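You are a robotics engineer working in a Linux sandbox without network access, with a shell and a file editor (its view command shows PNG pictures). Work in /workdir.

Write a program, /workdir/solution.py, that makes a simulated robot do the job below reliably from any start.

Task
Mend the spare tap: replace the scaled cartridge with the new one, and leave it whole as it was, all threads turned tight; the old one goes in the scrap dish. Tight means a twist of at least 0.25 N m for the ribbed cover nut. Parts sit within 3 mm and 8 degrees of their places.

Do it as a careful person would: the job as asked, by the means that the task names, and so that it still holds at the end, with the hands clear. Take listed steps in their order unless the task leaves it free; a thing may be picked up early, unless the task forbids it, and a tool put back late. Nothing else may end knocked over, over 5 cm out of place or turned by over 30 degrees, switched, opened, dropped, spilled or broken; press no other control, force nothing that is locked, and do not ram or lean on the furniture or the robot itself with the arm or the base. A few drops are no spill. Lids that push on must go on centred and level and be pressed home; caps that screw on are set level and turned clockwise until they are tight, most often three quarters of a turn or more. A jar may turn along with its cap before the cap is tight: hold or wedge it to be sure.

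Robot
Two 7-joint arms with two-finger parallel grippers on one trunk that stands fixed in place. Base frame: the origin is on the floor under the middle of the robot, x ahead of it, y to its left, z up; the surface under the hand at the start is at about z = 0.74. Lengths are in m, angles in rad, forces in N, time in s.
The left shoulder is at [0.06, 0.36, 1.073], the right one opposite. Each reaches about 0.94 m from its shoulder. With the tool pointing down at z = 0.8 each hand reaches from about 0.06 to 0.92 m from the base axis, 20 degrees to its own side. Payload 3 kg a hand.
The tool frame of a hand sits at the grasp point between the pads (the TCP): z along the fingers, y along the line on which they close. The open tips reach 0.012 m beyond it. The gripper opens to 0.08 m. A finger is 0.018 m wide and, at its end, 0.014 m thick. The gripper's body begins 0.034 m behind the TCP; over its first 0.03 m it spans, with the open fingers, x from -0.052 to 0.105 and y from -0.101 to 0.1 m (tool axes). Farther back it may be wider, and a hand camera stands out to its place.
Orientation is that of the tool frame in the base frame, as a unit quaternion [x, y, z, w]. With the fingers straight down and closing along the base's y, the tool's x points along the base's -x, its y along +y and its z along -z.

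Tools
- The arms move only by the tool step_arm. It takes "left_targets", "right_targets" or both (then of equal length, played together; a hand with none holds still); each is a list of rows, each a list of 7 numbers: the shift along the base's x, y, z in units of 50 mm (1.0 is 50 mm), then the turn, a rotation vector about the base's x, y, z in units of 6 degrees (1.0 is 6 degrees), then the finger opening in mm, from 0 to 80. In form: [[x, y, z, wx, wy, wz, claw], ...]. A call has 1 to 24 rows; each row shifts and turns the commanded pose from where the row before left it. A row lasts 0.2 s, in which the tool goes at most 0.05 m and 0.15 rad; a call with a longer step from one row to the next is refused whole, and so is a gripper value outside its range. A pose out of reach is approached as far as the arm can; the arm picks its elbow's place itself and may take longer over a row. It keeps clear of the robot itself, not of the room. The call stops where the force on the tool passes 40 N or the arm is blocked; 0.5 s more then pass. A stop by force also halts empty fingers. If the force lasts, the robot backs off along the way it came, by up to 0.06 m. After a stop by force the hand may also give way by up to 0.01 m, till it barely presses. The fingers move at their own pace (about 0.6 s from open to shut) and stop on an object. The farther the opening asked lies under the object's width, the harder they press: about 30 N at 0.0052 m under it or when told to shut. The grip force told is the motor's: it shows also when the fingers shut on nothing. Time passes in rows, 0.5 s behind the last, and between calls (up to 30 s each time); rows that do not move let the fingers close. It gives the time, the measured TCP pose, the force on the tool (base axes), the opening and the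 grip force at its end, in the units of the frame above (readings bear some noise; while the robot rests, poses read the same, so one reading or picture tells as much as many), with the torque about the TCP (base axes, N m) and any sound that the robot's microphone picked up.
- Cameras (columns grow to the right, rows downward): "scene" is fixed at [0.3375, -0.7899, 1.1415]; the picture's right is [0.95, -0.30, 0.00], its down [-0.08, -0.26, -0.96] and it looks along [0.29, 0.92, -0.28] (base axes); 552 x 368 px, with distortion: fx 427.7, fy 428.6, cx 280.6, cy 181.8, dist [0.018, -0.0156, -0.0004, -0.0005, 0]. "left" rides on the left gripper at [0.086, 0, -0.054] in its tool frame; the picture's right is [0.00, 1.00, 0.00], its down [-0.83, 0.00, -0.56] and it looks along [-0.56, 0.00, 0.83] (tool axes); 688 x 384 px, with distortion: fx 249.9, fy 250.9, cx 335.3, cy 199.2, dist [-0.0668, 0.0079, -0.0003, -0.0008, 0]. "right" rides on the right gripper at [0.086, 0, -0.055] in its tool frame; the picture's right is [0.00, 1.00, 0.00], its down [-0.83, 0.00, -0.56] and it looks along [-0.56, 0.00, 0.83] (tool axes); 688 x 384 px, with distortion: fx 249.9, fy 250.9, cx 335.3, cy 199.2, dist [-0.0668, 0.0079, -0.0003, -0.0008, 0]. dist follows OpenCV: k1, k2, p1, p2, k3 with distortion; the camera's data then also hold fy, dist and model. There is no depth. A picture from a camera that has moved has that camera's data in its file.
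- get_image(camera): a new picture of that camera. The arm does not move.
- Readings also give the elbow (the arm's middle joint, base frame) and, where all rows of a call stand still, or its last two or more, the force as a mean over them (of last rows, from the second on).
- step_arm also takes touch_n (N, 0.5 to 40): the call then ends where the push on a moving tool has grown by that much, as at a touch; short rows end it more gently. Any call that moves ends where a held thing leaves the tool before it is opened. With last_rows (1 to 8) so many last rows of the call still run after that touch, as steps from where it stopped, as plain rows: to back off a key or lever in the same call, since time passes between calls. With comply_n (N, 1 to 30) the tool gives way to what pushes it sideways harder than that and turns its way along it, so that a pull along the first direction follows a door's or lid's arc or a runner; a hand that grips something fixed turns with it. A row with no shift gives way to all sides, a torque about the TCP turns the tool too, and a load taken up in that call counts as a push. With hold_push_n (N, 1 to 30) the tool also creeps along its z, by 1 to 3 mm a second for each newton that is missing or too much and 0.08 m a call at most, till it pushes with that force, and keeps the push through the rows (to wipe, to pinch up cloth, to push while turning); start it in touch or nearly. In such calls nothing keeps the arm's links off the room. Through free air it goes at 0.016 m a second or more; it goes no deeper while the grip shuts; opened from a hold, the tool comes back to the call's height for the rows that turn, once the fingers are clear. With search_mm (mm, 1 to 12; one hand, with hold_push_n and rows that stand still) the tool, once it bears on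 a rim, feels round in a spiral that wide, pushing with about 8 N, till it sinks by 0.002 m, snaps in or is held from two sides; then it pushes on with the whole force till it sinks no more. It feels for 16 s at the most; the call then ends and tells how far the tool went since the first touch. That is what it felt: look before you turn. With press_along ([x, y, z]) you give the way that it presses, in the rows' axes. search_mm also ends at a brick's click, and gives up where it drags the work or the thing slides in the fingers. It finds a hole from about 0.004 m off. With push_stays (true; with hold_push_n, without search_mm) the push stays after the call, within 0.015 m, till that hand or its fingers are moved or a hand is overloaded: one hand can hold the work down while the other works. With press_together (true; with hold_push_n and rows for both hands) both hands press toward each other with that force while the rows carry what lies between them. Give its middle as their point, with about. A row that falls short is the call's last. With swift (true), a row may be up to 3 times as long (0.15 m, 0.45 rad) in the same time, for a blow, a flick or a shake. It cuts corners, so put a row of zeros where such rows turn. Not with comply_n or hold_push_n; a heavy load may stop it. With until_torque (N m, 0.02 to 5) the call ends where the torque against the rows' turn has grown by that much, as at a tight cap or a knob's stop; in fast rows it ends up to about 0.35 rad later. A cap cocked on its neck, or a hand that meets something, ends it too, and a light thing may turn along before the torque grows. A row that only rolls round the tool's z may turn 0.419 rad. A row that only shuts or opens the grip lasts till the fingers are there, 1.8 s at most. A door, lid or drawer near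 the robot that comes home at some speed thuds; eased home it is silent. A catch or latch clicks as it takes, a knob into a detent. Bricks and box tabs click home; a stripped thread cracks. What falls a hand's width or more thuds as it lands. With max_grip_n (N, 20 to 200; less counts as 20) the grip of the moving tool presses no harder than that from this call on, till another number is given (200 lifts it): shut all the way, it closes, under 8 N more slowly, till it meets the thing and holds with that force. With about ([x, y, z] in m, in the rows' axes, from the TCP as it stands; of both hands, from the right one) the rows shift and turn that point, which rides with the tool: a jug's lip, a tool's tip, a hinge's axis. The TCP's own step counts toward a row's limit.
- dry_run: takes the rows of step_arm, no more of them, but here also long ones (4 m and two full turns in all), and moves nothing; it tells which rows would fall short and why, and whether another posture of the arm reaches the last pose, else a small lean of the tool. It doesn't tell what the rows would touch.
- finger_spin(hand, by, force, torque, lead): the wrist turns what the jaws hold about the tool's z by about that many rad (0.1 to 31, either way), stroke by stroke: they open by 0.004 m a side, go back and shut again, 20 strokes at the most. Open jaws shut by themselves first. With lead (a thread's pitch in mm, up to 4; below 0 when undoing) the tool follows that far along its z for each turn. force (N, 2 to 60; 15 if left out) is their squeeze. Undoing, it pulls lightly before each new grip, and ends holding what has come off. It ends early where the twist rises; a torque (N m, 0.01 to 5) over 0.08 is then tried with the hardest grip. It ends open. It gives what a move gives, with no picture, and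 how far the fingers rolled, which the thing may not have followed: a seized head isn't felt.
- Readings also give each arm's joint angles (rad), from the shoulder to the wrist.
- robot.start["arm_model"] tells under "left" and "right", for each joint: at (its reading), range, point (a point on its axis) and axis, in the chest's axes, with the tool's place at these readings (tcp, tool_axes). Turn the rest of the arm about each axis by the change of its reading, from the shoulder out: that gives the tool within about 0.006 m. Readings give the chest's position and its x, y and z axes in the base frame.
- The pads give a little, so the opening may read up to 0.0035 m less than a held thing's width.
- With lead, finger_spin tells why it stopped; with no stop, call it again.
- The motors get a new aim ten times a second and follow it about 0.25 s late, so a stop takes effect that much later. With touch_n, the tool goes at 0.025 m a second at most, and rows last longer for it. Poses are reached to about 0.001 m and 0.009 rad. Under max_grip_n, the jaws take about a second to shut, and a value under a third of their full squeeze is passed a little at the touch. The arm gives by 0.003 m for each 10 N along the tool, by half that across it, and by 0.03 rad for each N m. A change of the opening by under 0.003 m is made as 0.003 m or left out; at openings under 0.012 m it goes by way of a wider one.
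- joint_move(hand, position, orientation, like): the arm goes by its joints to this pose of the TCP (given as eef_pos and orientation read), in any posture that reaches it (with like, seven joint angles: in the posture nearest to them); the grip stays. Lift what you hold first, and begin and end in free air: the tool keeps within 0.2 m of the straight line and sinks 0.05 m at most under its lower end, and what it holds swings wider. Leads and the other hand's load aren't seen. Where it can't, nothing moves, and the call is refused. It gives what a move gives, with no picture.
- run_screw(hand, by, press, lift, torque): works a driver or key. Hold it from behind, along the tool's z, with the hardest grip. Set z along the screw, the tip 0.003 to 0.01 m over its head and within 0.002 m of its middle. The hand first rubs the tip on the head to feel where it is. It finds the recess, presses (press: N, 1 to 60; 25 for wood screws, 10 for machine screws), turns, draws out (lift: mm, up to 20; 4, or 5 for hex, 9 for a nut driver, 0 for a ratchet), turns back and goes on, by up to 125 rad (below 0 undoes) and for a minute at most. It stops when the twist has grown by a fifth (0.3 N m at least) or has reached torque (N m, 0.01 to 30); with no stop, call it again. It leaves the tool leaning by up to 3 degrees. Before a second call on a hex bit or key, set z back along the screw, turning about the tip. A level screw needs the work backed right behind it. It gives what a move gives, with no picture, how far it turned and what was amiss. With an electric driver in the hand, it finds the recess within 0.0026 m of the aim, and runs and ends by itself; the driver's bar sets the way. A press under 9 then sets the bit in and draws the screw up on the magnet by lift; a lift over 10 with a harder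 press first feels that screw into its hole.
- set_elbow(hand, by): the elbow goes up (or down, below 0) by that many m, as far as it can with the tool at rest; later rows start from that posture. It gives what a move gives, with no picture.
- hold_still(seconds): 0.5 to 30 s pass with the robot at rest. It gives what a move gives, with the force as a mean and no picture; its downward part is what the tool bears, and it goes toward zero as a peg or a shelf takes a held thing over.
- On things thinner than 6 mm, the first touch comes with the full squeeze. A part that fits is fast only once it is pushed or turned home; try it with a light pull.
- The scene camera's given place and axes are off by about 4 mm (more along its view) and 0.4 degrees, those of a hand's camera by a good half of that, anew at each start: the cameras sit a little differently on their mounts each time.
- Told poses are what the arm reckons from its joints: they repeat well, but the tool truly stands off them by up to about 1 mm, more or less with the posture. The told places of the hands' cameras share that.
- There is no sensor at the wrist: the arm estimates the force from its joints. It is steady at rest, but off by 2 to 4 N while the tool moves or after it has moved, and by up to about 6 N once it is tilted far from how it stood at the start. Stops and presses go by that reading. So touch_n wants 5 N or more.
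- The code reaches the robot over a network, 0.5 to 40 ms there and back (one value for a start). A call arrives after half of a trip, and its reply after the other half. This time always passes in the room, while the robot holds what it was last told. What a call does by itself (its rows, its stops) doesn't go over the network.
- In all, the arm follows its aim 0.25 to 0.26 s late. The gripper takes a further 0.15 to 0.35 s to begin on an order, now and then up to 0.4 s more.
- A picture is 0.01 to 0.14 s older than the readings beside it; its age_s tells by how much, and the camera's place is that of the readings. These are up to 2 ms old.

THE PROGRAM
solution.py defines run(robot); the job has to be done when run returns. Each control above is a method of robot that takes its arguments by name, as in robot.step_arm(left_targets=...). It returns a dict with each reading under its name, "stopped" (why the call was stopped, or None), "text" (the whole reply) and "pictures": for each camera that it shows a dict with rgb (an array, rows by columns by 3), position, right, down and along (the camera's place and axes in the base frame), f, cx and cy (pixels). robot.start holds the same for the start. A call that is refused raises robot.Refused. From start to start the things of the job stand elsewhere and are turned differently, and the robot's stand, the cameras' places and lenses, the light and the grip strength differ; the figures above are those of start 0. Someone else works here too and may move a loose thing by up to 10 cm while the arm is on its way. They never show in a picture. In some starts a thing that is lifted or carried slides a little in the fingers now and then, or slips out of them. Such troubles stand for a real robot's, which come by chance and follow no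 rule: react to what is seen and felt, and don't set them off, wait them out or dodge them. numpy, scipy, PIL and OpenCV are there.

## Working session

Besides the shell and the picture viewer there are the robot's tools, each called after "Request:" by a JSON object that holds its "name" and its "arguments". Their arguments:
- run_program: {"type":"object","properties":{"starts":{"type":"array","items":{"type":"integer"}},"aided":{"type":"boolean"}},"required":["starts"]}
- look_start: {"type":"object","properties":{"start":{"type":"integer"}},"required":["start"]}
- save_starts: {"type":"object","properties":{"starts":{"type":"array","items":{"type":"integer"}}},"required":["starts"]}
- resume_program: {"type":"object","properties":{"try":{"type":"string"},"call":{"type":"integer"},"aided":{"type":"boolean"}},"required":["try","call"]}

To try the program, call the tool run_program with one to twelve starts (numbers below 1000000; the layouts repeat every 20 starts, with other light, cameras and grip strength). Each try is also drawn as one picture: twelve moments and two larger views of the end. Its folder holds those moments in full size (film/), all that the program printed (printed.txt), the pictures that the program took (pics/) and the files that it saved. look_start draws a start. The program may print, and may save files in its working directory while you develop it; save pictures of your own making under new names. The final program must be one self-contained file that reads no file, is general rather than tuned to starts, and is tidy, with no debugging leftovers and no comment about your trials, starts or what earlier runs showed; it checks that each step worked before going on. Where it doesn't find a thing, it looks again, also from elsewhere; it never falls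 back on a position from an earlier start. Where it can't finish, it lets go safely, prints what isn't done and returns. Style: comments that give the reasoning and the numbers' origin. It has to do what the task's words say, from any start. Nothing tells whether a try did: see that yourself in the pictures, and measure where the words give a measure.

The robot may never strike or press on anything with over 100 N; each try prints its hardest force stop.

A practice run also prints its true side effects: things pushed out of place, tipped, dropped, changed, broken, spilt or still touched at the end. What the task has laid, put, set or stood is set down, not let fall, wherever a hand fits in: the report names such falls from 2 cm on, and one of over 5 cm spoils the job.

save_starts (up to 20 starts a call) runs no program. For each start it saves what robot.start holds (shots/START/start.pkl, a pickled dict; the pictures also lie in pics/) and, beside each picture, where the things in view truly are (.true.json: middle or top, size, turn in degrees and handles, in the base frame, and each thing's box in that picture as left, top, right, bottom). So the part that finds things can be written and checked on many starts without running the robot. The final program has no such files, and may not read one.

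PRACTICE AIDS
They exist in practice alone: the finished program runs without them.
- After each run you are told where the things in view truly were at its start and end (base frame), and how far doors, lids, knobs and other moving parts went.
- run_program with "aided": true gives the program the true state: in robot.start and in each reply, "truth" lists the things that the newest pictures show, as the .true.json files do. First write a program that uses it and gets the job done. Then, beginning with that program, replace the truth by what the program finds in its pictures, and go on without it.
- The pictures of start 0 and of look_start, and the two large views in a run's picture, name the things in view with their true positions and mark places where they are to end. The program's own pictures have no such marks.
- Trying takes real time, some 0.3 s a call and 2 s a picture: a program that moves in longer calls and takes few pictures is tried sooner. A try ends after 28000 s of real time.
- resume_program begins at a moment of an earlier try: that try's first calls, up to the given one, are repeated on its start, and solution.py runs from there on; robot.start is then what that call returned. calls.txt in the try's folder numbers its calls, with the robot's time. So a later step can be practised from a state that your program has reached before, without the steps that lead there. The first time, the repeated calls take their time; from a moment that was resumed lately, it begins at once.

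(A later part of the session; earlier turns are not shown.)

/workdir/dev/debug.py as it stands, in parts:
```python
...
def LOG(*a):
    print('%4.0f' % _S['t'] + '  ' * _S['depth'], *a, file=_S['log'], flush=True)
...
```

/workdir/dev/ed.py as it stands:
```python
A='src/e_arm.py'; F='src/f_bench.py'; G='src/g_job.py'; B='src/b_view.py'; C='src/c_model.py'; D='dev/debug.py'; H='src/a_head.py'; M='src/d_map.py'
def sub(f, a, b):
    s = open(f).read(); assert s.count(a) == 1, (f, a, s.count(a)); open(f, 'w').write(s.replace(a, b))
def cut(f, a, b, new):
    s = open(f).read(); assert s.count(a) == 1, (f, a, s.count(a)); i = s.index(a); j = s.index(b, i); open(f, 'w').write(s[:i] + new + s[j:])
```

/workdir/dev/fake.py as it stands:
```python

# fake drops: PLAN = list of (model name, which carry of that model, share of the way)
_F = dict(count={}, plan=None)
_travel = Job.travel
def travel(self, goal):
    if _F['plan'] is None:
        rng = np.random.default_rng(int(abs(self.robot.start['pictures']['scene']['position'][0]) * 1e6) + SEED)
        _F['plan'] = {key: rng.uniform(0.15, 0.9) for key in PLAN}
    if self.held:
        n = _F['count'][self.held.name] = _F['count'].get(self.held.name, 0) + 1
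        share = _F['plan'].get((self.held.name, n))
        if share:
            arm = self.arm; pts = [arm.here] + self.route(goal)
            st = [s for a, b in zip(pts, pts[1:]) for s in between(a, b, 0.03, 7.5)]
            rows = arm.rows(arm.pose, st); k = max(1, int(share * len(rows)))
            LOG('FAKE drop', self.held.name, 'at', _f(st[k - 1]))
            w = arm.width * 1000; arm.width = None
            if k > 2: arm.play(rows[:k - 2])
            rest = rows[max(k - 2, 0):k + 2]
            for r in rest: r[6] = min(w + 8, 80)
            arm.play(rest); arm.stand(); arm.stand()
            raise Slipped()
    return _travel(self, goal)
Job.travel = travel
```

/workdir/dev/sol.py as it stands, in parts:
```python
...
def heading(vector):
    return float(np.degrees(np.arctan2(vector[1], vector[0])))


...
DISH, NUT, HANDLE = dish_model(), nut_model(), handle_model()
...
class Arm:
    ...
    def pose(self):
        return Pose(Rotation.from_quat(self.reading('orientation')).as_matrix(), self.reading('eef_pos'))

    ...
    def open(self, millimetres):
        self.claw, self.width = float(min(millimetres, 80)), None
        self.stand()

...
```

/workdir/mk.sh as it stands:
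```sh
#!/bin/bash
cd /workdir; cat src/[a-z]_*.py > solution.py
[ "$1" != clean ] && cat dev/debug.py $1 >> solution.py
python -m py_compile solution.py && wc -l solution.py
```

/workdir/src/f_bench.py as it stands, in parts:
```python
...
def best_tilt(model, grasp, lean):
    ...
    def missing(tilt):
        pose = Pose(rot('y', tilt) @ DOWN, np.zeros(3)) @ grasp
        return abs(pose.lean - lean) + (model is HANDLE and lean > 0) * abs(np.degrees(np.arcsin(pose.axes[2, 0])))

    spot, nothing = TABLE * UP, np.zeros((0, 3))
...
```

```bash
cd /workdir && dev/S 101 93 69 99 | cut -c1-200; cat > /tmp/e.py <<'E'
exec(open('dev/ed.py').read())
sub(F, """        return abs(pose.lean - lean) + (model is HANDLE and lean > 0) * abs(np.degrees(np.arcsin(pose.axes[2, 0])))
""", """        lever = abs(heading(pose.axes[2, [1, 0]]) % 180 - 90) if model is HANDLE and lean else 90
        return abs(pose.lean - lean) + 90 - lever
""")
sub(F, """        lever = abs(heading(pose.axes[2, [1, 0]]) % 180 - 90) if model is HANDLE and lean else 90
        return abs(pose.lean - lean) + 90 - lever
""", """        slope = heading((np.hypot(*pose.axes[:2, 0]), pose.axes[2, 0])) if model is HANDLE and lean else 0
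        return abs(pose.lean - lean) + abs(slope)
""")
E
python3 /tmp/e.py
cat > dev/q.py <<'E'

_lg = lying_grasps; _seen = {}
def lying_grasps(model, pose):
    found = _lg(model, pose); n = _seen[model] = _seen.get(model, 0) + 1
    if n == 1:
        rng = np.random.default_rng(int(pose.origin[0] * 1e6))
        extra = [f for f in found if f[0] < -0.02]
        kinds = sorted({round(f[2] * 100) for f in extra}); kind = rng.choice(kinds)
        LOG('FAKE pinch', model.name, 'lean %.0f' % pose.lean, kinds, kind)
        return [f for f in extra if round(f[2] * 100) == kind]
    return found
E
cat > dev/p.py <<'E'
SEED = 3
PLAN = [('scaled cartridge', 1), ('new cartridge', 1), ('handle', 2), ('cover nut', 2)]
E
./mk.sh "dev/fake.py dev/p.py dev/q.py"
```

```text
== 101 837s l0.0) The tap is mended.
 335 << stopped stopped in row 5 (left hand): the held thing left the tool [0.5684, 0.1728, 0.9414]
 368 turn_over(new cartridge)
 385 turn_over(new cartridge)
 433 turn_over(new cartridge)
 475 turn_over(new cartridge)
 808 << stopped stopped in row 3 (left hand): LIMIT 40 N [0.4697, 0.0748, 0.9159]
   c 0.7; s 1.1; n -9.0; wi 2.4; n 1.2; c 6.3; tw 0.47 ; c 0.4; wi 1.2; h 2.0; h 0.9; H y-179.4 ag0.85 y-89.0; 
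== 93 713s l0.0) The tap is mended.
 234 << stopped stopped in row 8 (left hand): the held thing left the tool [0.4678, 0.0237, 0.9261]
 687 << stopped stopped in row 24 (left hand): LIMIT 40 N [0.468, 0.024, 0.9146]
   c 0.1; c 6.3; c 6.3; s 0.5; wi 0.4; n 0.3; c 6.2; tw 0.58 ; c 0.2; wi 1.0; h 2.0; h -0.7; H y-179.9 ag0.83 y-89.0; 
== 69 621s l0.0) The tap is mended.
 602 << stopped stopped in row 3 (left hand): LIMIT 40 N [0.4688, 0.0746, 0.9165]
   c 0.4; s 0.5; wi 0.1; n 0.6; c 6.5; tw 0.65 ; c 0.4; wi 1.4; h 2.3; h 1.0; H y179.8 ag0.83 y-90.0; 
== 99 725s l0.0) The tap is mended.
 349 << heard: thud
 349 << stopped stopped in row 7 (right hand): the held thing left the tool [0.5843, -0.0185, 0.9456]
   c 0.6; s 0.9; n -8.6; wi 0.3; n 0.8; c 6.5; tw 0.68 ; c 0.5; wi 1.1; h 2.3; h 1.2; H y-178.5 ag0.82 y-91.0; 
1715 solution.py
```

Request:
{"name": "run_program", "arguments": {"starts": [102,103,104,105,106,107,108,110], "aided": true}}

```text
start 102: the program ran to its end; ended at 618 s after 426 calls; force stops 0; side effects: scrap dish is still touched; tap worn was dropped, not set down; picture: runs/040_start102/film.png
truly, at the start (base frame, m): new cartridge middle [0.286, 0.085, 0.774], turned -57.0 degrees; ribbed cover nut middle [0.468, 0.074, 0.852], turned -90.0 degrees; tap handle middle [0.429, 0.074, 0.892], turned -90.0 degrees; scrap dish top [0.374, -0.054, 0.744], turned 109.0 degrees; filter housing middle [0.503, 0.369, 0.8], turned 90.0 degrees; filter housing middle [0.453, 0.459, 0.8], turned 90.0 degrees; filter housing middle [0.573, 0.459, 0.8], turned 90.0 degrees; swan-neck spout middle [0.3, 0.436, 0.833], turned -90.0 degrees; inlet elbow middle [0.336, 0.486, 0.769], turned -90.0 degrees; fitting stand middle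 [0.328, 0.484, 0.752], turned -90.0 degrees; leaflet middle [0.751, 0.104, 0.873], turned -92.0 degrees; scrap dish middle [0.374, -0.054, 0.751], turned -71.0 degrees
truly, at the end (base frame, m): new cartridge middle [0.286, 0.085, 0.774], turned -57.0 degrees; ribbed cover nut middle [0.561, 0.219, 0.754], turned -133.0 degrees; tap handle middle [0.371, 0.224, 0.763], turned -100.0 degrees; scaled cartridge middle [0.342, 0.506, 1.142], turned 151.0 degrees; scrap dish top [0.363, 0.503, 1.132], turned 23.0 degrees; scrap dish middle [0.36, 0.503, 1.138], turned -157.0 degrees; swan-neck spout middle [0.3, 0.436, 0.833], turned -90.0 degrees; filter housing middle [0.503, 0.369, 0.8], turned 90.0 degrees; filter housing middle [0.573, 0.459, 0.8], turned 90.0 degrees; red tea towel middle [0.478, -0.514, 0.763], its own corners [[0.444, -0.43, 0.741], [0.386, -0.519, 0.742], [0.445, -0.635, 0.754], [0.613, -0.434, 0.741]], 19% lying open; flow knob middle [0.328, 0.629, 0.75], turned 90.0 degrees
The scrap dish is nowhere to be seen.
Not done: put the scaled cartridge in the dish; seat the new cartridge; screw the cover nut tight; press the handle on; see that no fall has upset the dish.

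start 103: the program ran to its end; ended at 1218 s after 723 calls; force stops 0; side effects: tap handle on the floor; tap worn was dropped, not set down; tap cartridge was dropped, not set down; tap handle was dropped, not set down; tap nut was dropped, not set down; picture: runs/040_start103/film.png
truly, at the start (base frame, m): new cartridge middle [0.383, 0.121, 0.774], turned 32.0 degrees; ribbed cover nut middle [0.468, -0.076, 0.852], turned -90.0 degrees; tap handle middle [0.429, -0.076, 0.892], turned -90.0 degrees; scrap dish top [0.343, -0.226, 0.744], turned 101.0 degrees; filter housing middle [0.503, 0.219, 0.8], turned 90.0 degrees; filter housing middle [0.573, 0.309, 0.8], turned 90.0 degrees; leaflet middle [0.726, -0.048, 0.873], turned -77.0 degrees; filter housing middle [0.453, 0.309, 0.8], turned 90.0 degrees; swan-neck spout middle [0.3, 0.286, 0.833], turned -90.0 degrees; scrap dish middle [0.343, -0.226, 0.751], turned -79.0 degrees
truly, at the end (base frame, m): new cartridge middle [0.467, -0.075, 0.859], turned -90.0 degrees; ribbed cover nut middle [0.468, -0.076, 0.852], turned 102.0 degrees; scaled cartridge middle [0.342, -0.224, 0.778], turned -141.0 degrees; scrap dish top [0.343, -0.226, 0.744], turned 101.0 degrees; swan-neck spout middle [0.3, 0.286, 0.833], turned -90.0 degrees; vent stopper middle [0.328, 0.384, 0.764], turned -90.0 degrees; flow knob middle [0.328, 0.479, 0.75], turned 90.0 degrees; filter housing middle [0.453, 0.309, 0.8], turned 90.0 degrees; inlet elbow middle [0.336, 0.336, 0.769], turned -90.0 degrees; sealing ring middle [0.328, 0.616, 0.758], turned 90.0 degrees; fitting stand middle [0.328, 0.334, 0.752], turned -90.0 degrees; red tea towel middle [0.478, -0.664, 0.763], its own corners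 [[0.444, -0.58, 0.741], [0.386, -0.669, 0.742], [0.445, -0.785, 0.754], [0.613, -0.584, 0.741]], 19% lying open; sealing ring middle [0.328, 0.704, 0.758], turned 90.0 degrees; filter housing middle [0.573, 0.309, 0.8], turned 90.0 degrees
The handle is nowhere to be seen.
Not done: press the handle on; see that no fall has upset the dish.

start 104: the program ran to its end; ended at 887 s after 581 calls; force stops 0; side effects: tap worn was dropped, not set down; picture: runs/040_start104/film.png
truly, at the start (base frame, m): new cartridge middle [0.61, -0.088, 0.774], turned 40.0 degrees; ribbed cover nut middle [0.468, -0.026, 0.852], turned -90.0 degrees; tap handle middle [0.429, -0.026, 0.892], turned -90.0 degrees; scrap dish top [0.339, -0.123, 0.744], turned -102.0 degrees; filter housing middle [0.503, 0.269, 0.8], turned 90.0 degrees; filter housing middle [0.573, 0.359, 0.8], turned 90.0 degrees; filter housing middle [0.453, 0.359, 0.8], turned 90.0 degrees; swan-neck spout middle [0.3, 0.336, 0.833], turned -90.0 degrees; inlet elbow middle [0.336, 0.386, 0.769], turned -90.0 degrees; leaflet middle [0.785, -0.027, 0.873], turned -87.0 degrees
truly, at the end (base frame, m): new cartridge middle [0.467, -0.026, 0.859], turned -89.0 degrees; ribbed cover nut middle [0.468, -0.026, 0.852], turned -82.0 degrees; tap handle middle [0.429, -0.027, 0.892], turned -88.0 degrees; scaled cartridge middle [0.337, -0.124, 0.778], turned -49.0 degrees; scrap dish top [0.339, -0.123, 0.744], turned -102.0 degrees; swan-neck spout middle [0.3, 0.336, 0.833], turned -90.0 degrees; filter housing middle [0.453, 0.359, 0.8], turned 90.0 degrees; vent stopper middle [0.328, 0.434, 0.764], turned -90.0 degrees; inlet elbow middle [0.336, 0.386, 0.769],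 turned -90.0 degrees; flow knob middle [0.328, 0.529, 0.75], turned 90.0 degrees; fitting stand middle [0.328, 0.384, 0.752], turned -90.0 degrees; red tea towel middle [0.478, -0.614, 0.763], its own corners [[0.444, -0.53, 0.741], [0.385, -0.619, 0.742], [0.445, -0.735, 0.754], [0.613, -0.534, 0.741]], 19% lying open; sealing ring middle [0.328, 0.666, 0.758], turned 90.0 degrees; filter housing middle [0.573, 0.359, 0.8], turned 90.0 degrees; filter housing middle [0.503, 0.269, 0.8], turned 90.0 degrees
The tap is mended.

start 105: the program ran to its end; ended at 596 s after 405 calls; force stops 0; side effects: tap nut on the floor; picture: runs/040_start105/film.png
truly, at the start (base frame, m): new cartridge middle [0.569, 0.125, 0.774], turned 126.0 degrees; ribbed cover nut middle [0.518, -0.026, 0.852], turned -90.0 degrees; tap handle middle [0.479, -0.026, 0.892], turned -90.0 degrees; scrap dish top [0.44, -0.17, 0.744], turned 95.0 degrees; filter housing middle [0.553, 0.269, 0.8], turned 90.0 degrees; swan-neck spout middle [0.35, 0.336, 0.833], turned -90.0 degrees; filter housing middle [0.503, 0.359, 0.8], turned 90.0 degrees; filter housing middle [0.623, 0.359, 0.8], turned 90.0 degrees
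truly, at the end (base frame, m): new cartridge middle [0.517, -0.026, 0.859], turned -90.0 degrees; ribbed cover nut middle [0.223, -0.564, 0.014], turned 163.0 degrees; tap handle middle [0.44, 0.132, 0.763], turned -93.0 degrees; scaled cartridge middle [0.438, -0.167, 0.778], turned -144.0 degrees; scrap dish top [0.44, -0.17, 0.744], turned 95.0 degrees; swan-neck spout middle [0.35, 0.336, 0.833], turned -90.0 degrees; vent stopper middle [0.378, 0.434, 0.764], turned -90.0 degrees; inlet elbow middle [0.386, 0.386, 0.769], turned -90.0 degrees; filter housing middle [0.503, 0.359, 0.8], turned 90.0 degrees; flow knob middle [0.378, 0.529, 0.75], turned 90.0 degrees; fitting stand middle [0.378, 0.384, 0.752], turned -90.0 degrees; sealing ring middle [0.378, 0.666, 0.758], turned 90.0 degrees; red tea towel middle [0.528, -0.614, 0.763], its own corners [[0.494, -0.53, 0.741], [0.435, -0.619, 0.742], [0.495, -0.735, 0.754], [0.663, -0.534, 0.741]], 19% lying open
The cover nut is nowhere to be seen.
Not done: screw the cover nut tight; press the handle on; see that no fall has upset the dish.

start 106: the program ran to its end; ended at 625 s after 760 calls; force stops 0; side effects: none; picture: runs/040_start106/film.png
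truly, at the start (base frame, m): new cartridge middle [0.578, 0.025, 0.774], turned 161.0 degrees; ribbed cover nut middle [0.468, 0.074, 0.852], turned -90.0 degrees; tap handle middle [0.429, 0.074, 0.892], turned -90.0 degrees; scrap dish top [0.385, -0.072, 0.744], turned 94.0 degrees; filter housing middle [0.503, 0.369, 0.8], turned 90.0 degrees; filter housing middle [0.573, 0.459, 0.8], turned 90.0 degrees; filter housing middle [0.453, 0.459, 0.8], turned 90.0 degrees; scrap dish middle [0.385, -0.072, 0.751], turned -86.0 degrees; swan-neck spout middle [0.3, 0.436, 0.833], turned -90.0 degrees
truly, at the end (base frame, m): new cartridge middle [0.318, 0.073, 0.774], turned 124.0 degrees; ribbed cover nut middle [0.55, 0.25, 0.754], turned -2.0 degrees; tap handle middle [0.37, 0.224, 0.763], turned -100.0 degrees; scaled cartridge middle [0.383, -0.073, 0.778], turned -157.0 degrees; scrap dish top [0.385, -0.072, 0.744], turned 94.0 degrees; scrap dish middle [0.385, -0.072, 0.751], turned -86.0 degrees; swan-neck spout middle [0.3, 0.436, 0.833], turned -90.0 degrees; filter housing middle [0.503, 0.369, 0.8], turned 90.0 degrees; red tea towel middle [0.478, -0.514, 0.763], its own corners [[0.444, -0.43, 0.741], [0.386, -0.519, 0.742], [0.445, -0.635, 0.754], [0.613, -0.434, 0.741]], 19% lying open; filter housing middle [0.453, 0.459, 0.8], turned 90.0 degrees; inlet elbow middle [0.336, 0.486, 0.769], turned -90.0 degrees; fitting stand middle [0.328, 0.484, 0.752], turned -90.0 degrees
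Not done: seat the new cartridge; screw the cover nut tight; press the handle on; see that no fall has upset the dish.

start 107: the program ran to its end; ended at 932 s after 624 calls; force stops 3, the hardest at 40 N; side effects: tap handle was dropped, not set down; tap cartridge was dropped, not set down; tap worn was dropped, not set down; tap nut was dropped, not set down; picture: runs/040_start107/film.png
truly, at the start (base frame, m): new cartridge middle [0.381, 0.079, 0.774], turned -109.0 degrees; ribbed cover nut middle [0.468, -0.126, 0.852], turned -90.0 degrees; tap handle middle [0.429, -0.126, 0.892], turned -90.0 degrees; scrap dish top [0.417, -0.269, 0.744], turned 63.0 degrees; filter housing middle [0.503, 0.169, 0.8], turned 90.0 degrees; filter housing middle [0.573, 0.259, 0.8], turned 90.0 degrees; filter housing middle [0.453, 0.259, 0.8], turned 90.0 degrees; swan-neck spout middle [0.3, 0.236, 0.833], turned -90.0 degrees
truly, at the end (base frame, m): new cartridge middle [0.467, -0.126, 0.859], turned -90.0 degrees; ribbed cover nut middle [0.468, -0.126, 0.852], turned 107.0 degrees; tap handle middle [0.429, -0.126, 0.892], turned -90.0 degrees; scaled cartridge middle [0.412, -0.286, 0.76], turned 146.0 degrees; scrap dish top [0.418, -0.271, 0.744], turned 63.0 degrees; sealing ring middle [0.328, 0.566, 0.758], turned 90.0 degrees; flow knob middle [0.328, 0.429, 0.75], turned 90.0 degrees; swan-neck spout middle [0.3, 0.236, 0.833], turned -90.0 degrees; vent stopper middle [0.328, 0.334, 0.764], turned -90.0 degrees; sealing ring middle [0.328, 0.654, 0.758], turned 90.0 degrees; filter housing middle [0.453, 0.259, 0.8], turned 90.0 degrees; inlet elbow middle [0.336, 0.286, 0.769], turned -90.0 degrees; ring rest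 middle [0.328, 0.654, 0.748], turned -90.0 degrees
The tap is mended.

start 108: the program ran to its end; ended at 509 s after 382 calls; force stops 0; side effects: none; picture: runs/040_start108/film.png
truly, at the start (base frame, m): new cartridge middle [0.306, 0.135, 0.774], turned -70.0 degrees; ribbed cover nut middle [0.468, 0.024, 0.852], turned -90.0 degrees; tap handle middle [0.429, 0.024, 0.892], turned -90.0 degrees; scrap dish top [0.321, -0.018, 0.744], turned 74.0 degrees; filter housing middle [0.503, 0.319, 0.8], turned 90.0 degrees; filter housing middle [0.573, 0.409, 0.8], turned 90.0 degrees; leaflet middle [0.736, 0.095, 0.873], turned -76.0 degrees; filter housing middle [0.453, 0.409, 0.8], turned 90.0 degrees; swan-neck spout middle [0.3, 0.386, 0.833], turned -90.0 degrees
truly, at the end (base frame, m): new cartridge middle [0.345, 0.064, 0.774], turned 99.0 degrees; ribbed cover nut middle [0.59, -0.111, 0.754], turned -112.0 degrees; tap handle middle [0.496, 0.183, 0.763], turned -136.0 degrees; scaled cartridge middle [0.318, -0.017, 0.778], turned -100.0 degrees; scrap dish top [0.321, -0.018, 0.744], turned 74.0 degrees; scrap dish middle [0.321, -0.018, 0.751], turned -106.0 degrees; swan-neck spout middle [0.3, 0.386, 0.833], turned -90.0 degrees; filter housing middle [0.453, 0.409, 0.8], turned 90.0 degrees; inlet elbow middle [0.336, 0.436, 0.769], turned -90.0 degrees; vent stopper middle [0.328, 0.484, 0.764], turned -90.0 degrees; filter housing middle [0.503, 0.319, 0.8], turned 90.0 degrees; flow knob middle [0.328, 0.579, 0.75], turned 90.0 degrees; fitting stand middle [0.328, 0.434, 0.752], turned -90.0 degrees; filter housing middle [0.573, 0.409, 0.8], turned 90.0 degrees; leaflet middle [0.736, 0.095, 0.873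], turned -76.0 degrees; sealing ring middle [0.328, 0.716, 0.758], turned 90.0 degrees
Not done: seat the new cartridge; screw the cover nut tight; press the handle on; see that no fall has upset the dish.

start 110: the program ran to its end; ended at 978 s after 656 calls; force stops 0; side effects: tap worn was dropped, not set down; picture: runs/040_start110/film.png
truly, at the start (base frame, m): new cartridge middle [0.381, 0.062, 0.774], turned -88.0 degrees; ribbed cover nut middle [0.518, 0.024, 0.852], turned -90.0 degrees; tap handle middle [0.479, 0.024, 0.892], turned -90.0 degrees; scrap dish top [0.467, -0.12, 0.744], turned 73.0 degrees; filter housing middle [0.553, 0.319, 0.8], turned 90.0 degrees; leaflet middle [0.723, 0.042, 0.873], turned -89.0 degrees; filter housing middle [0.623, 0.409, 0.8], turned 90.0 degrees; filter housing middle [0.503, 0.409, 0.8], turned 90.0 degrees
truly, at the end (base frame, m): ribbed cover nut middle [0.518, 0.024, 0.852], turned 58.0 degrees; tap handle middle [0.479, 0.024, 0.892], turned -90.0 degrees; scaled cartridge middle [0.466, -0.119, 0.778], turned -164.0 degrees; scrap dish top [0.467, -0.12, 0.744], turned 73.0 degrees; swan-neck spout middle [0.35, 0.386, 0.833], turned -90.0 degrees; inlet elbow middle [0.386, 0.436, 0.769], turned -90.0 degrees; vent stopper middle [0.378, 0.484, 0.764], turned -90.0 degrees; filter housing middle [0.503, 0.409, 0.8], turned 90.0 degrees; fitting stand middle [0.378, 0.434, 0.752], turned -90.0 degrees; red tea towel middle [0.528, -0.564, 0.763], its own corners [[0.494, -0.48, 0.741], [0.435, -0.569, 0.742], [0.495, -0.685, 0.754], [0.663, -0.484, 0.741]], 19% lying open; filter housing middle [0.553, 0.319, 0.8], turned 90.0 degrees; filter housing middle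 [0.623, 0.409, 0.8], turned 90.0 degrees; sealing ring middle [0.378, 0.716, 0.758], turned 90.0 degrees
The tap is mended.
```

```bash
cd /workdir && N=22 dev/S 102 104 106 108 110 | cut -c1-130
```

```text
== 102 618s l0.0) Not done: put the scaled cartridge in the dish; seat the new cartridge; screw the cover nut tight; p
 309 FAKE drop scaled cartridge at [ 375.1 -52.1 891. -142.6 -0.1]
 312 << stopped stopped in row 10 (left hand): the held thing left the tool [0.3797, -0.0454, 0.9446]
 315 !! set_down Slipped()
 351 FAKE pinch scaled cartridge lean 90 [1, 2, 3, 5, 7] 2
   c -0.1; s 0.4; s -8.4; 
== 104 887s l0.0) The tap is mended.
 287 FAKE drop scaled cartridge at [ 340.3 -123.3 918. 130.2 0.1]
 291 << heard: thud
 293 !! set_down Slipped()
 382 FAKE drop new cartridge at [531.8 -54.3 945.1 77.5 0. ]
 388 << heard: thud
 522 FAKE drop cover nut at [535. 62.2 945.5 73.5 -0.2]
 527 << heard: thud
 778 FAKE drop handle at [429.7 133.8 856.4 9.8 0.1]
   c 0.6; s 0.7; s -8.6; n -8.7; wi 0.4; n 0.8; c -9.0; c 6.7; tw 0.6 ; c 0.6; h -8.9; wi 1.1; h 2.2; h 1.1; H y-178.8 ag0.83 y-88
== 106 625s l0.0) Not done: seat the new cartridge; screw the cover nut tight; press the handle on; see that no fall h
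 285 FAKE drop scaled cartridge at [ 398.5 -46.8 945.6 -121.6 -0.2]
 288 << heard: thud
 290 !! set_down Slipped()
 388 FAKE drop new cartridge at [ 489.6 64.2 945.8 -111.1 0.1]
 443 turn_over(new cartridge)
 443 FAKE pinch new cartridge lean 90 [1, 2, 3, 5, 7] 7
 484 turn_over(new cartridge)
 526 !! reach far as the arm can: row 3 (row 3: joint 5, 6 at its end (1 is at the shoulder); short by 0.025 m and 0.0 r
 527 !! reach far as the arm can: row 1 (row 1: joint 5, 6 at its end (1 is at the shoulder); short by 0.009 m and 0.07 
 528 !! reach ar as the arm can: row 1 (row 1: joint 5, 6 at its end (1 is at the shoulder); short by 0.016 m and 0.122 
 528 !! reach ar as the arm can: row 1 (row 1: joint 5, 6 at its end (1 is at the shoulder); short by 0.014 m and 0.105 
 528 !! plan_pick Blocked()
 528 !! pick Blocked()
 535 !! reach ar as the arm can: row 3 (row 3: joint 5, 6 at its end (1 is at the shoulder); short by 0.021 m and 0.017 
 536 !! reach far as the arm can: row 1 (row 1: joint 5, 6 at its end (1 is at the shoulder); short by 0.009 m and 0.07 
 536 !! reach ar as the arm can: row 1 (row 1: joint 5, 6 at its end (1 is at the shoulder); short by 0.016 m and 0.122 
 537 !! reach ar as the arm can: row 1 (row 1: joint 5, 6 at its end (1 is at the shoulder); short by 0.014 m and 0.105 
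 537 !! plan_pick Blocked()
 537 !! pick Blocked()
 544 !! reach far as the arm can: row 3 (row 3: joint 5, 6 at its end (1 is at the shoulder); short by 0.025 m and 0.0 r
 544 !! reach far as the arm can: row 1 (row 1: joint 5, 6 at its end (1 is at the shoulder); short by 0.009 m and 0.07 
 545 !! reach ar as the arm can: row 1 (row 1: joint 5, 6 at its end (1 is at the shoulder); short by 0.016 m and 0.122 
   c 0.5; s 0.8; s -9.2; n -8.7; 
== 108 509s l0.0) Not done: seat the new cartridge; screw the cover nut tight; press the handle on; see that no fall h
 308 FAKE drop scaled cartridge at [468.5 24.8 945.4 -89.2 0.2]
 312 !! set_down Slipped()
 397 FAKE drop new cartridge at [ 307.3 135.9 894.1 -159. 0.2]
 440 turn_over(new cartridge)
 440 FAKE pinch new cartridge lean 90 [1, 2, 3, 5, 7] 7
 453 turn_over(new cartridge)
 500 !! reach pproached as far as the arm can: row 2 (row 2: the arm would meet the other arm; short by 0.005 m and 0.0 
 501 !! reach pproached as far as the arm can: row 1 (row 1: the arm would meet the other arm; short by 0.012 m and 0.0 
 501 !! set_down Blocked()
 502 !! reach pproached as far as the arm can: row 1 (row 1: the arm would meet the other arm; short by 0.036 m and 0.0 
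 503 !! inspect Refused('row 1 steps farther than a row can; nothing moved')
 503 !! inspect Refused('row 1 steps farther than a row can; nothing moved')
 503 !! inspect Refused('row 1 steps farther than a row can; nothing moved')
 503 !! inspect Refused('row 1 steps farther than a row can; nothing moved')
 503 !! inspect Refused('row 1 steps farther than a row can; nothing moved')
 503 !! inspect Refused('row 1 steps farther than a row can; nothing moved')
 503 !! inspect Refused('row 1 steps farther than a row can; nothing moved')
 503 !! inspect Refused('row 1 steps farther than a row can; nothing moved')
 503 !! inspect Refused('row 1 steps farther than a row can; nothing moved')
 503 !! inspect Refused('row 1 steps farther than a row can; nothing moved')
 503 !! inspect Refused('row 1 steps farther than a row can; nothing moved')
   c 0.5; s 0.7; s 1.0; s 0.9; n -10.0; 
== 110 978s l0.0) The tap is mended.
 291 FAKE drop scaled cartridge at [ 466.6 -120.5 944.7 15.5 0.2]
 296 << heard: thud
 298 !! set_down Slipped()
 417 FAKE drop new cartridge at [409.5 153.1 945.2 93.4 0.4]
 419 << heard: thud
 446 turn_over(new cartridge)
 446 FAKE pinch new cartridge lean 90 [1, 2, 3, 5, 7] 2
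 455 turn_over(new cartridge)
 479 turn_over(new cartridge)
 515 turn_over(new cartridge)
 623 FAKE drop cover nut at [359.4 -49.2 890.2 90. 0.1]
 626 << heard: thud
 873 FAKE drop handle at [490.7 190.2 884.4 -5.4 0.1]
 875 << heard: thud
   c 0.7; s 0.9; s -8.5; n -9.3; wi 0.2; n 0.8; c -9.3; c 6.5; tw 0.73 ; c 0.4; h -8.3; wi 1.1; h 2.4; h 0.9; H y179.9 ag0.92 y-90
```

```bash
cd /workdir && dev/K 104 285 375; echo; dev/K 110 290 400; echo;  N=22 dev/S 103 105 107 | cut -c1-130; grep -l "was dropped" runs/03[5-9]*/printed.txt runs/03[5-9]*/*.txt 2>/dev/null | head
```

```text
285 grip T op8.4 | 287 set_down tilt 0 | 287 FAKE drop scaled cartridge at [ 340 -123 918 130 0] | 291 << heard: thud | 293 !! set_down Slipped() | 293 !! scrap_old Slipped() | 306 low [468 -27 897 0 0] F z896 | 307 feel(scaled cartridge) -> -0.0086  | 312 =[340 -122 744] y-31 l0 ag0.43 ex510 T[339 -123 778] y-50 t0 z[744 813] @V18 | 312 scrap_old() | 318 =[340 -123 740] y-102 l0 ag0.73 ex6122 T[339 -123 751] y78.0 t0 z[740 762] @V20 | 323 =[340 -121 744] y-36 l0 ag0.43 ex505 T[339 -123 778] y-50 t0 z[744 813] @V22 | 323 plan [0,right,..]  | 334 low [340 -121 807 53 0] F z806 | 339 grip T op8.6 | 340 set_down tilt 0 | 346 low [339 -122 792 40 0] T z807 | 348 scrap_old() | 352 =[340 -124 740] y78 l0 ag0.73 ex6105 T[339 -123 751] y78.0 t0 z[740 762] @V25 | 357 =[338 -123 744] y-31 l0 ag0.42 ex497 T[337 -124 778] y-49.0 t0 z[744 813] @V27 | 357 seat_new() | 365 =[609 -88 740] y-48 l0 ag0.64 ex812 T[610 -88 774] y40 t0 z[740 809] @V29 | 365 plan [0,right,..] 

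290 grip T op8.5 | 291 set_down tilt 0 | 291 FAKE drop scaled cartridge at [ 466 -120 944 15 0] | 296 << heard: thud | 298 !! set_down Slipped() | 298 !! scrap_old Slipped() | 308 low [517 24 897 -0 0] F z897 | 309 feel(scaled cartridge) -> -0.0085  | 314 =[469 -118 744] y-60 l0 ag0.46 ex473 T[470 -117 778] y-163.0 t0 z[744 813] @V18 | 314 scrap_old() | 322 =[465 -121 740] y-109 l0 ag0.71 ex5910 T[467 -120 751] y-107.0 t0 z[740 762] @V20 | 326 =[469 -117 744] y35 l0 ag0.47 ex491 T[470 -117 778] y-163.0 t0 z[744 813] @V22 | 326 plan [0,right,..]  | 339 low [468 -117 807 34 0] F z806 | 342 grip T op8.5 | 342 set_down tilt 0 | 351 low [465 -120 792 15 0] T z807 | 353 scrap_old() | 358 =[464 -121 740] y72 l0 ag0.70 ex5837 T[467 -120 751] y-107.0 t0 z[740 762] @V25 | 362 =[465 -120 744] y-34 l0 ag0.43 ex467 T[466 -119 778] y-164.0 t0 z[744 813] @V27 | 362 seat_new() | 370 =[381 63 740] y-177 l0 ag0.76 ex880 T[381 62 774] y-88.0 t0 z[740 809] @V29 | 370 plan [0,right,..]  | 382 low [380 63 803 3 0] F z802 | 387 grip F op0.0 | 389 seat_new()

== 103 1218s l0.0) Not done: press the handle on; see that no fall has upset the dish.
 287 FAKE drop scaled cartridge at [ 343.8 -226. 918. 55.3 -0.2]
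 292 << heard: thud
 294 !! set_down Slipped()
 379 FAKE drop new cartridge at [398.3 86.9 944.8 101.4 0.1]
 382 << heard: thud
 476 FAKE drop cover nut at [471.2 -53.7 945.5 164.9 -0. ]
 611 turn_over(cover nut)
 611 FAKE pinch cover nut lean 180 [5] 5
 646 turn_over(cover nut)
 684 turn_over(cover nut)
 743 turn_over(cover nut)
 814 turn_over(cover nut)
 858 turn_over(cover nut)
1119 FAKE drop handle at [441.1 -69.4 939.9 1.3 -0.1]
1122 << heard: thud
1124 << heard: thud, thud
   c 1.3; s 1.1; s -8.4; n -9.0; wi 0.8; n 0.5; c -8.8; c 6.6; tw 1.1 ; c 0.4; h -8.7; 
== 105 596s l0.0) Not done: screw the cover nut tight; press the handle on; see that no fall has upset the dish.
 292 FAKE drop scaled cartridge at [508. -43.8 945.8 -96.7 0.3]
 296 !! set_down Slipped()
 378 FAKE drop new cartridge at [ 554.3 86.5 944.7 -108.3 -0.1]
 382 << heard: thud
 468 FAKE drop cover nut at [505.3 -24.5 945.5 7.4 0. ]
 473 << heard: thud, thud
   c 0.4; s 0.5; s 0.9; s 0.5; n -9.4; wi 0.5; n 0.6; c -6.9; 
== 107 932s y-179.7 The tap is mended.
 94 << stopped stopped in row 17 (right hand): LIMIT 40 N [0.3497, -0.0801, 0.7599]
 283 FAKE drop scaled cartridge at [ 435.6 -218.9 945.1 41.6 -0. ]
 289 !! set_down Slipped()
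 324 FAKE pinch scaled cartridge lean 90 [1, 2, 3, 5, 7] 5
 363 << stopped stopped in row 7 (right hand): LIMIT 40 N [0.4021, -0.2629, 0.7867]
 452 FAKE drop new cartridge at [403.1 26.4 945.5 74.3 0.2]
 455 << heard: thud
 551 FAKE drop cover nut at [502.3 -34.9 945.5 102.8 -0.1]
 555 << heard: thud
 815 FAKE drop handle at [372.6 -90.6 940.3 3. 0.1]
 818 << heard: thud
 900 << stopped stopped in row 3 (right hand): LIMIT 40 N [0.4684, -0.1263, 0.9163]
   c 0.3; s 0.7; s -9.0; n -8.7; wi 0.7; n 0.8; c -9.4; c 6.7; tw 0.65 ; c 0.4; h -8.6; wi 1.1; h 1.9; h 1.0; H y-180.0 ag0.80 y-9
```

```bash
cd /workdir && dev/L 107 40 125 230; grep -n -E ' (8[5-9]|9[0-9])\.[0-9] s' runs/040_start107/calls.txt | cut -c1-100 | tr '\n' ';'; grep -c LIMIT <(for d in runs/03[5-9]*; do awk '$1<130 && /passed its limit/' $d/log.txt; done); for d in runs/03[0-9]*; do awk -v d=$d '$1<130 && /passed its limit|reach/ {print d, $0}' $d/log.txt | cut -c1-150; done
```

```text
 61 inspect(new cartridge, [381.1 77.4 765. ])
 66 candidates([V13,V14], new cartridge) -> [P([381.9 77.5 740. ] y0.0 l0.0 ag0.63 ex839 []),P([381.9 77.6 740. ] y0.0 l0.0 ag0.63 ex838 [])] 
 66 -> P([381.9 77.4 740. ] y162.0 l0.0 ag0.66 ex856 []) T[0.381, 0.079, 0.774] y-109.0 t0 z[0.74, 0.809] @V14
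 66 take_off(handle)
 81 lower([ 467.4 -127.5 888. 0.3 0. ], 8) -> False @[ 467. -128.4 887.5 0.5 0. ] F[-0.6, -0.5, 1.6] T0.04 op65.9 g0.2
 83 grip(0.044) -> True @[ 467.5 -126.2 888.8 0.6 -0.1] F[-2.0, 3.8, 4.3] T0.24 op42.8 g29.9
 85 << heard: pop
 85 set_down([[0.07535,[310. -80. 740.]],[0.07334,[580. 10. 740.]],..], 0.0003438)
 94 << stopped stopped in row 17 (right hand): LIMIT 40 N [0.3497, -0.0801, 0.7599]
 94 lower([349.7 -80. 744.9 3.2 0. ]) -> True @[349.7 -80.1 759.9 3.2 0. ] F[0.0, -1.2, 1.6] T0.21 op42.8 g29.9
 96 take_off(cover nut)
 105 lower([ 467.4 -127.5 870. 0.3 0. ]) -> True @[ 467.5 -127.6 878.3 0.3 0. ] F[-1.5, -0.6, 0.2] T0.0 op38.8 g0.1
 106 feel(cover nut) -> 0.0003 
 117 lower([ 467.4 -127.5 862. 174.7 0. ], 8) -> False @[ 467.3 -127.3 862.5 174.8 0. ] F[-0.9, 0.4, 2.3] T0.17 op69.9 g0.0
 120 grip(0.051) -> True @[ 467.6 -126.3 861.5 175.1 -0.2] F[-1.3, 5.6, 0.9] T0.16 op51.0 g29.8
62:62 86.8 s dry_run;63:63 86.8 s dry_run;64:64 89.9 s step_arm;65:65 93.8 s step_arm;66:66 94.7 s step_arm;67:67 95.8 s step_arm;68:68 95.9 s dry_run;69:69 98.0 s step_arm;70:70 98.7 s step_arm;0
runs/037_start79   85       << stopped stopped in row 3 (right hand): the force on the tool passed its limit at 40 N (the readings are from after the 
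```

View /workdir/runs/040_start107/film.png

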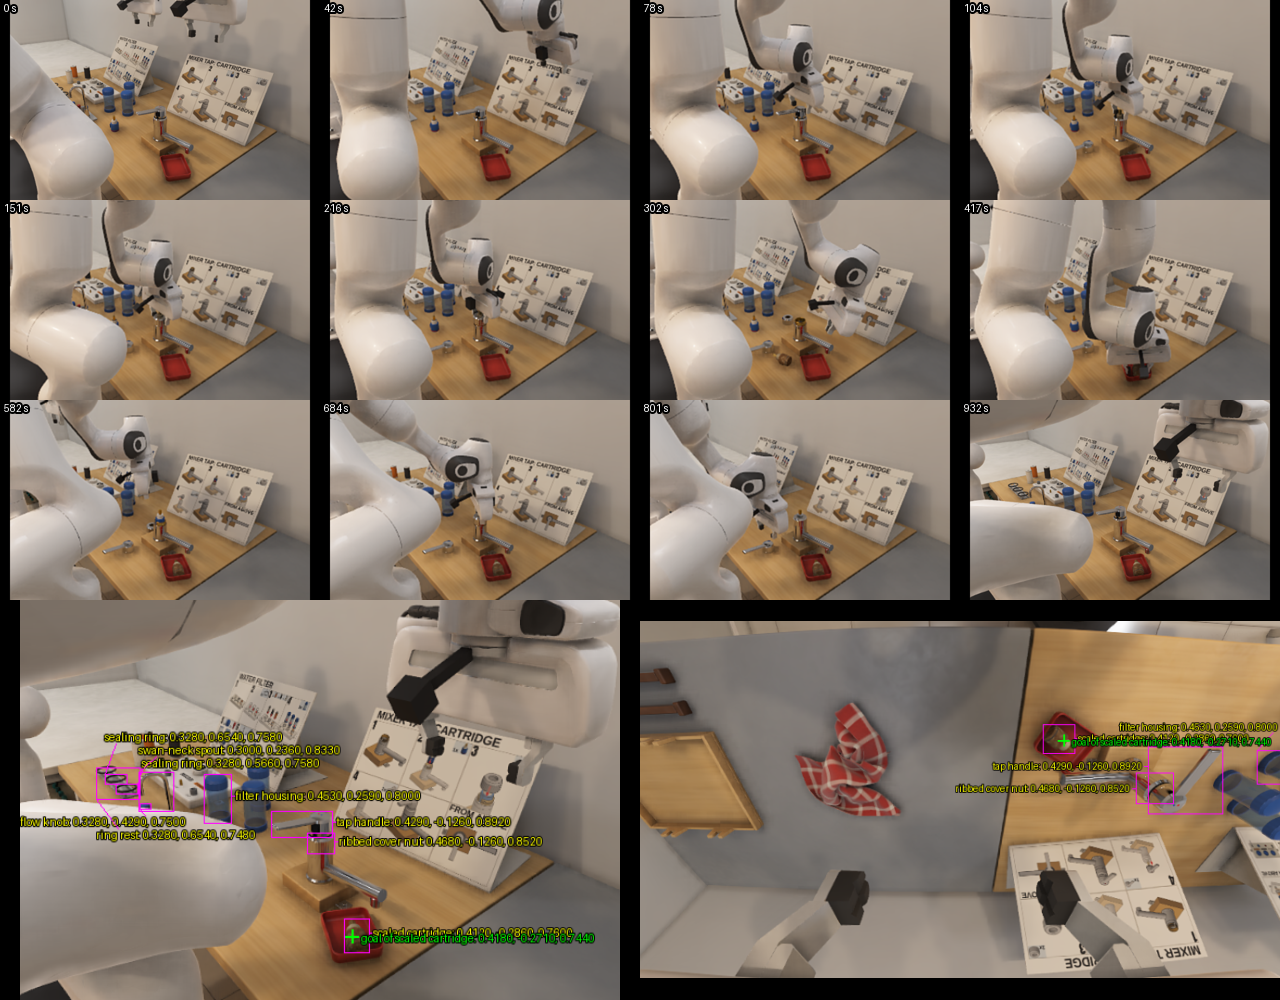

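```bash
cd /workdir && dev/L 102 340 400 170 | grep -v candid | head -24; echo; dev/L 106 484 529 200 | grep -v candid | head -24; echo; dev/L 108 452 503 200 | grep -v candid | head -14; echo; dev/L 107 324 380 170 | grep -v candid | head -20
```

```text
 341 -> P([363.2 -88. 761.5] y111.8 l90.0 ag0.40 ex610 []) T[0.349, -0.055, 0.762] y23.0 t90 z[0.741, 0.783] @V20
 341 scrap_old()
 341 inspect(scrap dish, [375.3 -52. 751. ])
 346 -> P([374.1 -52.1 740. ] y-70.6 l0.0 ag0.62 ex5161 []) T[0.372, -0.053, 0.751] y-70.0 t0 z[0.74, 0.762] @V22
 346 inspect(scaled cartridge, [346.5 -46.3 761.5])
 351 -> P([363.6 -87.9 761.5] y112.0 l90.0 ag0.40 ex624 []) T[0.349, -0.055, 0.762] y23.0 t90 z[0.741, 0.783] @V24
 351 FAKE pinch scaled cartridge lean 90 [1, 2, 3, 5, 7] 2
 351 -> False 
 351 -> False 
 351 scrap_old()
 351 inspect(scrap dish, [374.1 -52.1 751. ])
 357 -> P([373.9 -51.6 740. ] y-70.6 l0.0 ag0.61 ex5130 []) T[0.372, -0.053, 0.751] y-70.0 t0 z[0.74, 0.762] @V26
 357 inspect(scaled cartridge, [346.7 -46.2 761.5])
 361 -> P([363.5 -88. 761.5] y112.1 l90.0 ag0.40 ex622 []) T[0.349, -0.055, 0.762] y23.0 t90 z[0.741, 0.783] @V28
 369 -> False 
 369 -> False 
 369 scrap_old()
 369 inspect(scrap dish, [373.9 -51.6 751. ])
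 375 -> P([373.7 -50.7 740. ] y-70.3 l0.0 ag0.56 ex4722 []) T[0.372, -0.053, 0.751] y-70.0 t0 z[0.74, 0.762] @V31
 375 inspect(scaled cartridge, [346.5 -46.3 761.5])
 379 -> P([363.6 -88.1 761.5] y112.1 l90.0 ag0.41 ex640 []) T[0.349, -0.055, 0.762] y23.0 t90 z[0.741, 0.783] @V33
 398 lower([ 353.3 -62.8 764.8 -247.9 35. ], 8) -> False @[ 352.8 -61. 764.9 -248. 34.9] F[1.2, -0.9, 2.6] T-0.07 op56.8 g0.0
 400 grip(0.035) -> True @[ 353.5 -62.7 764.9 -247.6 35. ] F[1.5, -0.2, 2.4] T-0.08 op37.1 g27.9

 484 -> P([298.4 89.4 757.5] y-47.3 l90.0 ag0.74 ex1327 []) T[0.322, 0.064, 0.757] y43.0 t90 z[0.733, 0.781] @V41
 484 turn_over(new cartridge)
 502 lower([ 316.3 70. 761.3 -227.3 -20. ], 8) -> False @[ 315.1 70.6 760.3 -227.4 -19.6] F[-0.8, 0.7, 0.0] T-0.05 op56.3 g0.0
 503 grip(0.035) -> True @[ 316. 70.1 761.4 -227.3 -20.2] F[0.3, 0.6, 0.4] T-0.02 op35.7 g25.4
 504 set_down([[0.06784,[320. 70. 740.]],[0.0669,[580. -50. 740.]],..], 60)
 514 lower([ 317.8 71.4 754.2 -213.1 60. ]) -> True @[ 318.2 71.8 769.1 -213.4 60. ] F[-1.4, -0.3, 1.9] T-0.05 op35.7 g25.9
 516 -> False 
 516 seat_new()
 516 inspect(new cartridge, [321.2 69.8 767.3])
 522 -> P([317.6 72.3 740. ] y33.0 l0.0 ag0.78 ex849 []) T[0.318, 0.073, 0.774] y124.0 t0 z[0.74, 0.809] @V43
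 526 !! reach far as the arm can: row 3 (row 3: joint 5, 6 at its end (1 is at the shoulder); short by 0.025 m and 0.0 rad)
 527 !! reach far as the arm can: row 1 (row 1: joint 5, 6 at its end (1 is at the shoulder); short by 0.009 m and 0.07 rad)
 528 !! reach ar as the arm can: row 1 (row 1: joint 5, 6 at its end (1 is at the shoulder); short by 0.016 m and 0.122 rad)
 528 !! reach ar as the arm can: row 1 (row 1: joint 5, 6 at its end (1 is at the shoulder); short by 0.014 m and 0.105 rad)
 528 !! plan_pick Blocked()
 528 !! pick Blocked()
 528 !! seat_new Blocked()
 528 seat_new()
 528 inspect(new cartridge, [317.6 72.3 765. ])

 453 -> P([288.2 233.1 757.5] y-179.0 l90.0 ag0.76 ex1256 []) T[0.253, 0.233, 0.756] y-90.0 t90 z[0.731, 0.782] @V33
 453 turn_over(new cartridge)
 479 lower([261.5 232.7 761.1 1. -25. ], 8) -> False @[259.8 232.7 761.5 0.9 -24.7] F[1.3, 1.0, 1.5] T0.2 op56.9 g0.1
 483 grip(0.035) -> True @[261.3 232.8 761.5 1.1 -25.2] F[0.3, 0.6, -0.3] T0.07 op33.8 g32.0
 484 set_down([[0.0662,[330. 140. 740.]],[0.04821,[550. 150. 740.]],..], 60)
 498 lower([327.1 141.6 753.5 151.6 60. ]) -> True @[326.7 141.7 767.5 151.8 60.1] F[0.4, 1.5, 3.4] T0.18 op33.8 g30.9
 500 !! reach pproached as far as the arm can: row 2 (row 2: the arm would meet the other arm; short by 0.005 m and 0.0 rad)
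 501 !! reach pproached as far as the arm can: row 1 (row 1: the arm would meet the other arm; short by 0.012 m and 0.0 rad)
 501 !! set_down Blocked()
 501 !! turn_over Blocked()
 501 !! seat_new Blocked()
 501 seat_new()
 501 inspect(new cartridge, [330.1 139.9 765.3])
 502 !! reach pproached as far as the arm can: row 1 (row 1: the arm would meet the other arm; short by 0.036 m and 0.0 rad)

 324 -> P([ 361.3 -201.4 757.5] y108.5 l90.0 ag0.52 ex664 []) T[0.35, -0.166, 0.756] y-162.0 t90 z[0.731, 0.782] @V24
 324 FAKE pinch scaled cartridge lean 90 [1, 2, 3, 5, 7] 5
 324 -> False 
 324 -> False 
 324 scrap_old()
 324 inspect(scrap dish, [ 416.2 -272.1 751. ])
 331 -> P([ 416.5 -272.3 740. ] y62.6 l0.0 ag0.97 ex8073 []) T[0.417, -0.269, 0.751] y-117.0 t0 z[0.74, 0.762] @V26
 331 inspect(scaled cartridge, [ 347. -158.7 757.5])
 336 -> P([ 361.1 -201.3 757.5] y108.6 l90.0 ag0.53 ex685 []) T[0.35, -0.166, 0.756] y-162.0 t90 z[0.731, 0.782] @V28
 352 lower([ 350.1 -168.6 761.5 18.6 0. ], 8) -> False @[ 350.5 -168.2 760.9 18.6 -0.1] F[-0.2, 0.4, 1.6] T0.02 op79.7 g0.1
 356 grip(0.069) -> True @[ 349.9 -169.3 762. 18.6 0.1] F[-1.4, -0.2, 0.7] T-0.02 op68.5 g29.7
 357 set_down([[-0.007379,[ 416.1 -296.9 744. ]],[-0.0066,[ 406.4 -291.9 744. ]],..], -0.0369, 0.008)
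 363 << stopped stopped in row 7 (right hand): LIMIT 40 N [0.4021, -0.2629, 0.7867]
 363 lower([ 402. -263.1 751.1 45. -0. ]) -> True @[ 402.1 -262.9 786.7 44.6 -0.3] F[0.3, -0.4, -0.4] T0.06 op68.5 g29.5
 363 -> False 
 363 -> False 
 365 set_down([[0.07288,[ 590. -260. 740.]],[0.06365,[ 610. -230. 740.]],..], -0.2748)
 374 lower([ 585. -256.2 747.1 40.7 -0.3]) -> True @[ 585.5 -256.5 762. 40.5 -0.4] F[0.0, 0.2, 1.0] T0.13 op68.5 g30.1
 376 scrap_old()
 376 inspect(scrap dish, [ 416.5 -272.3 751. ])
```

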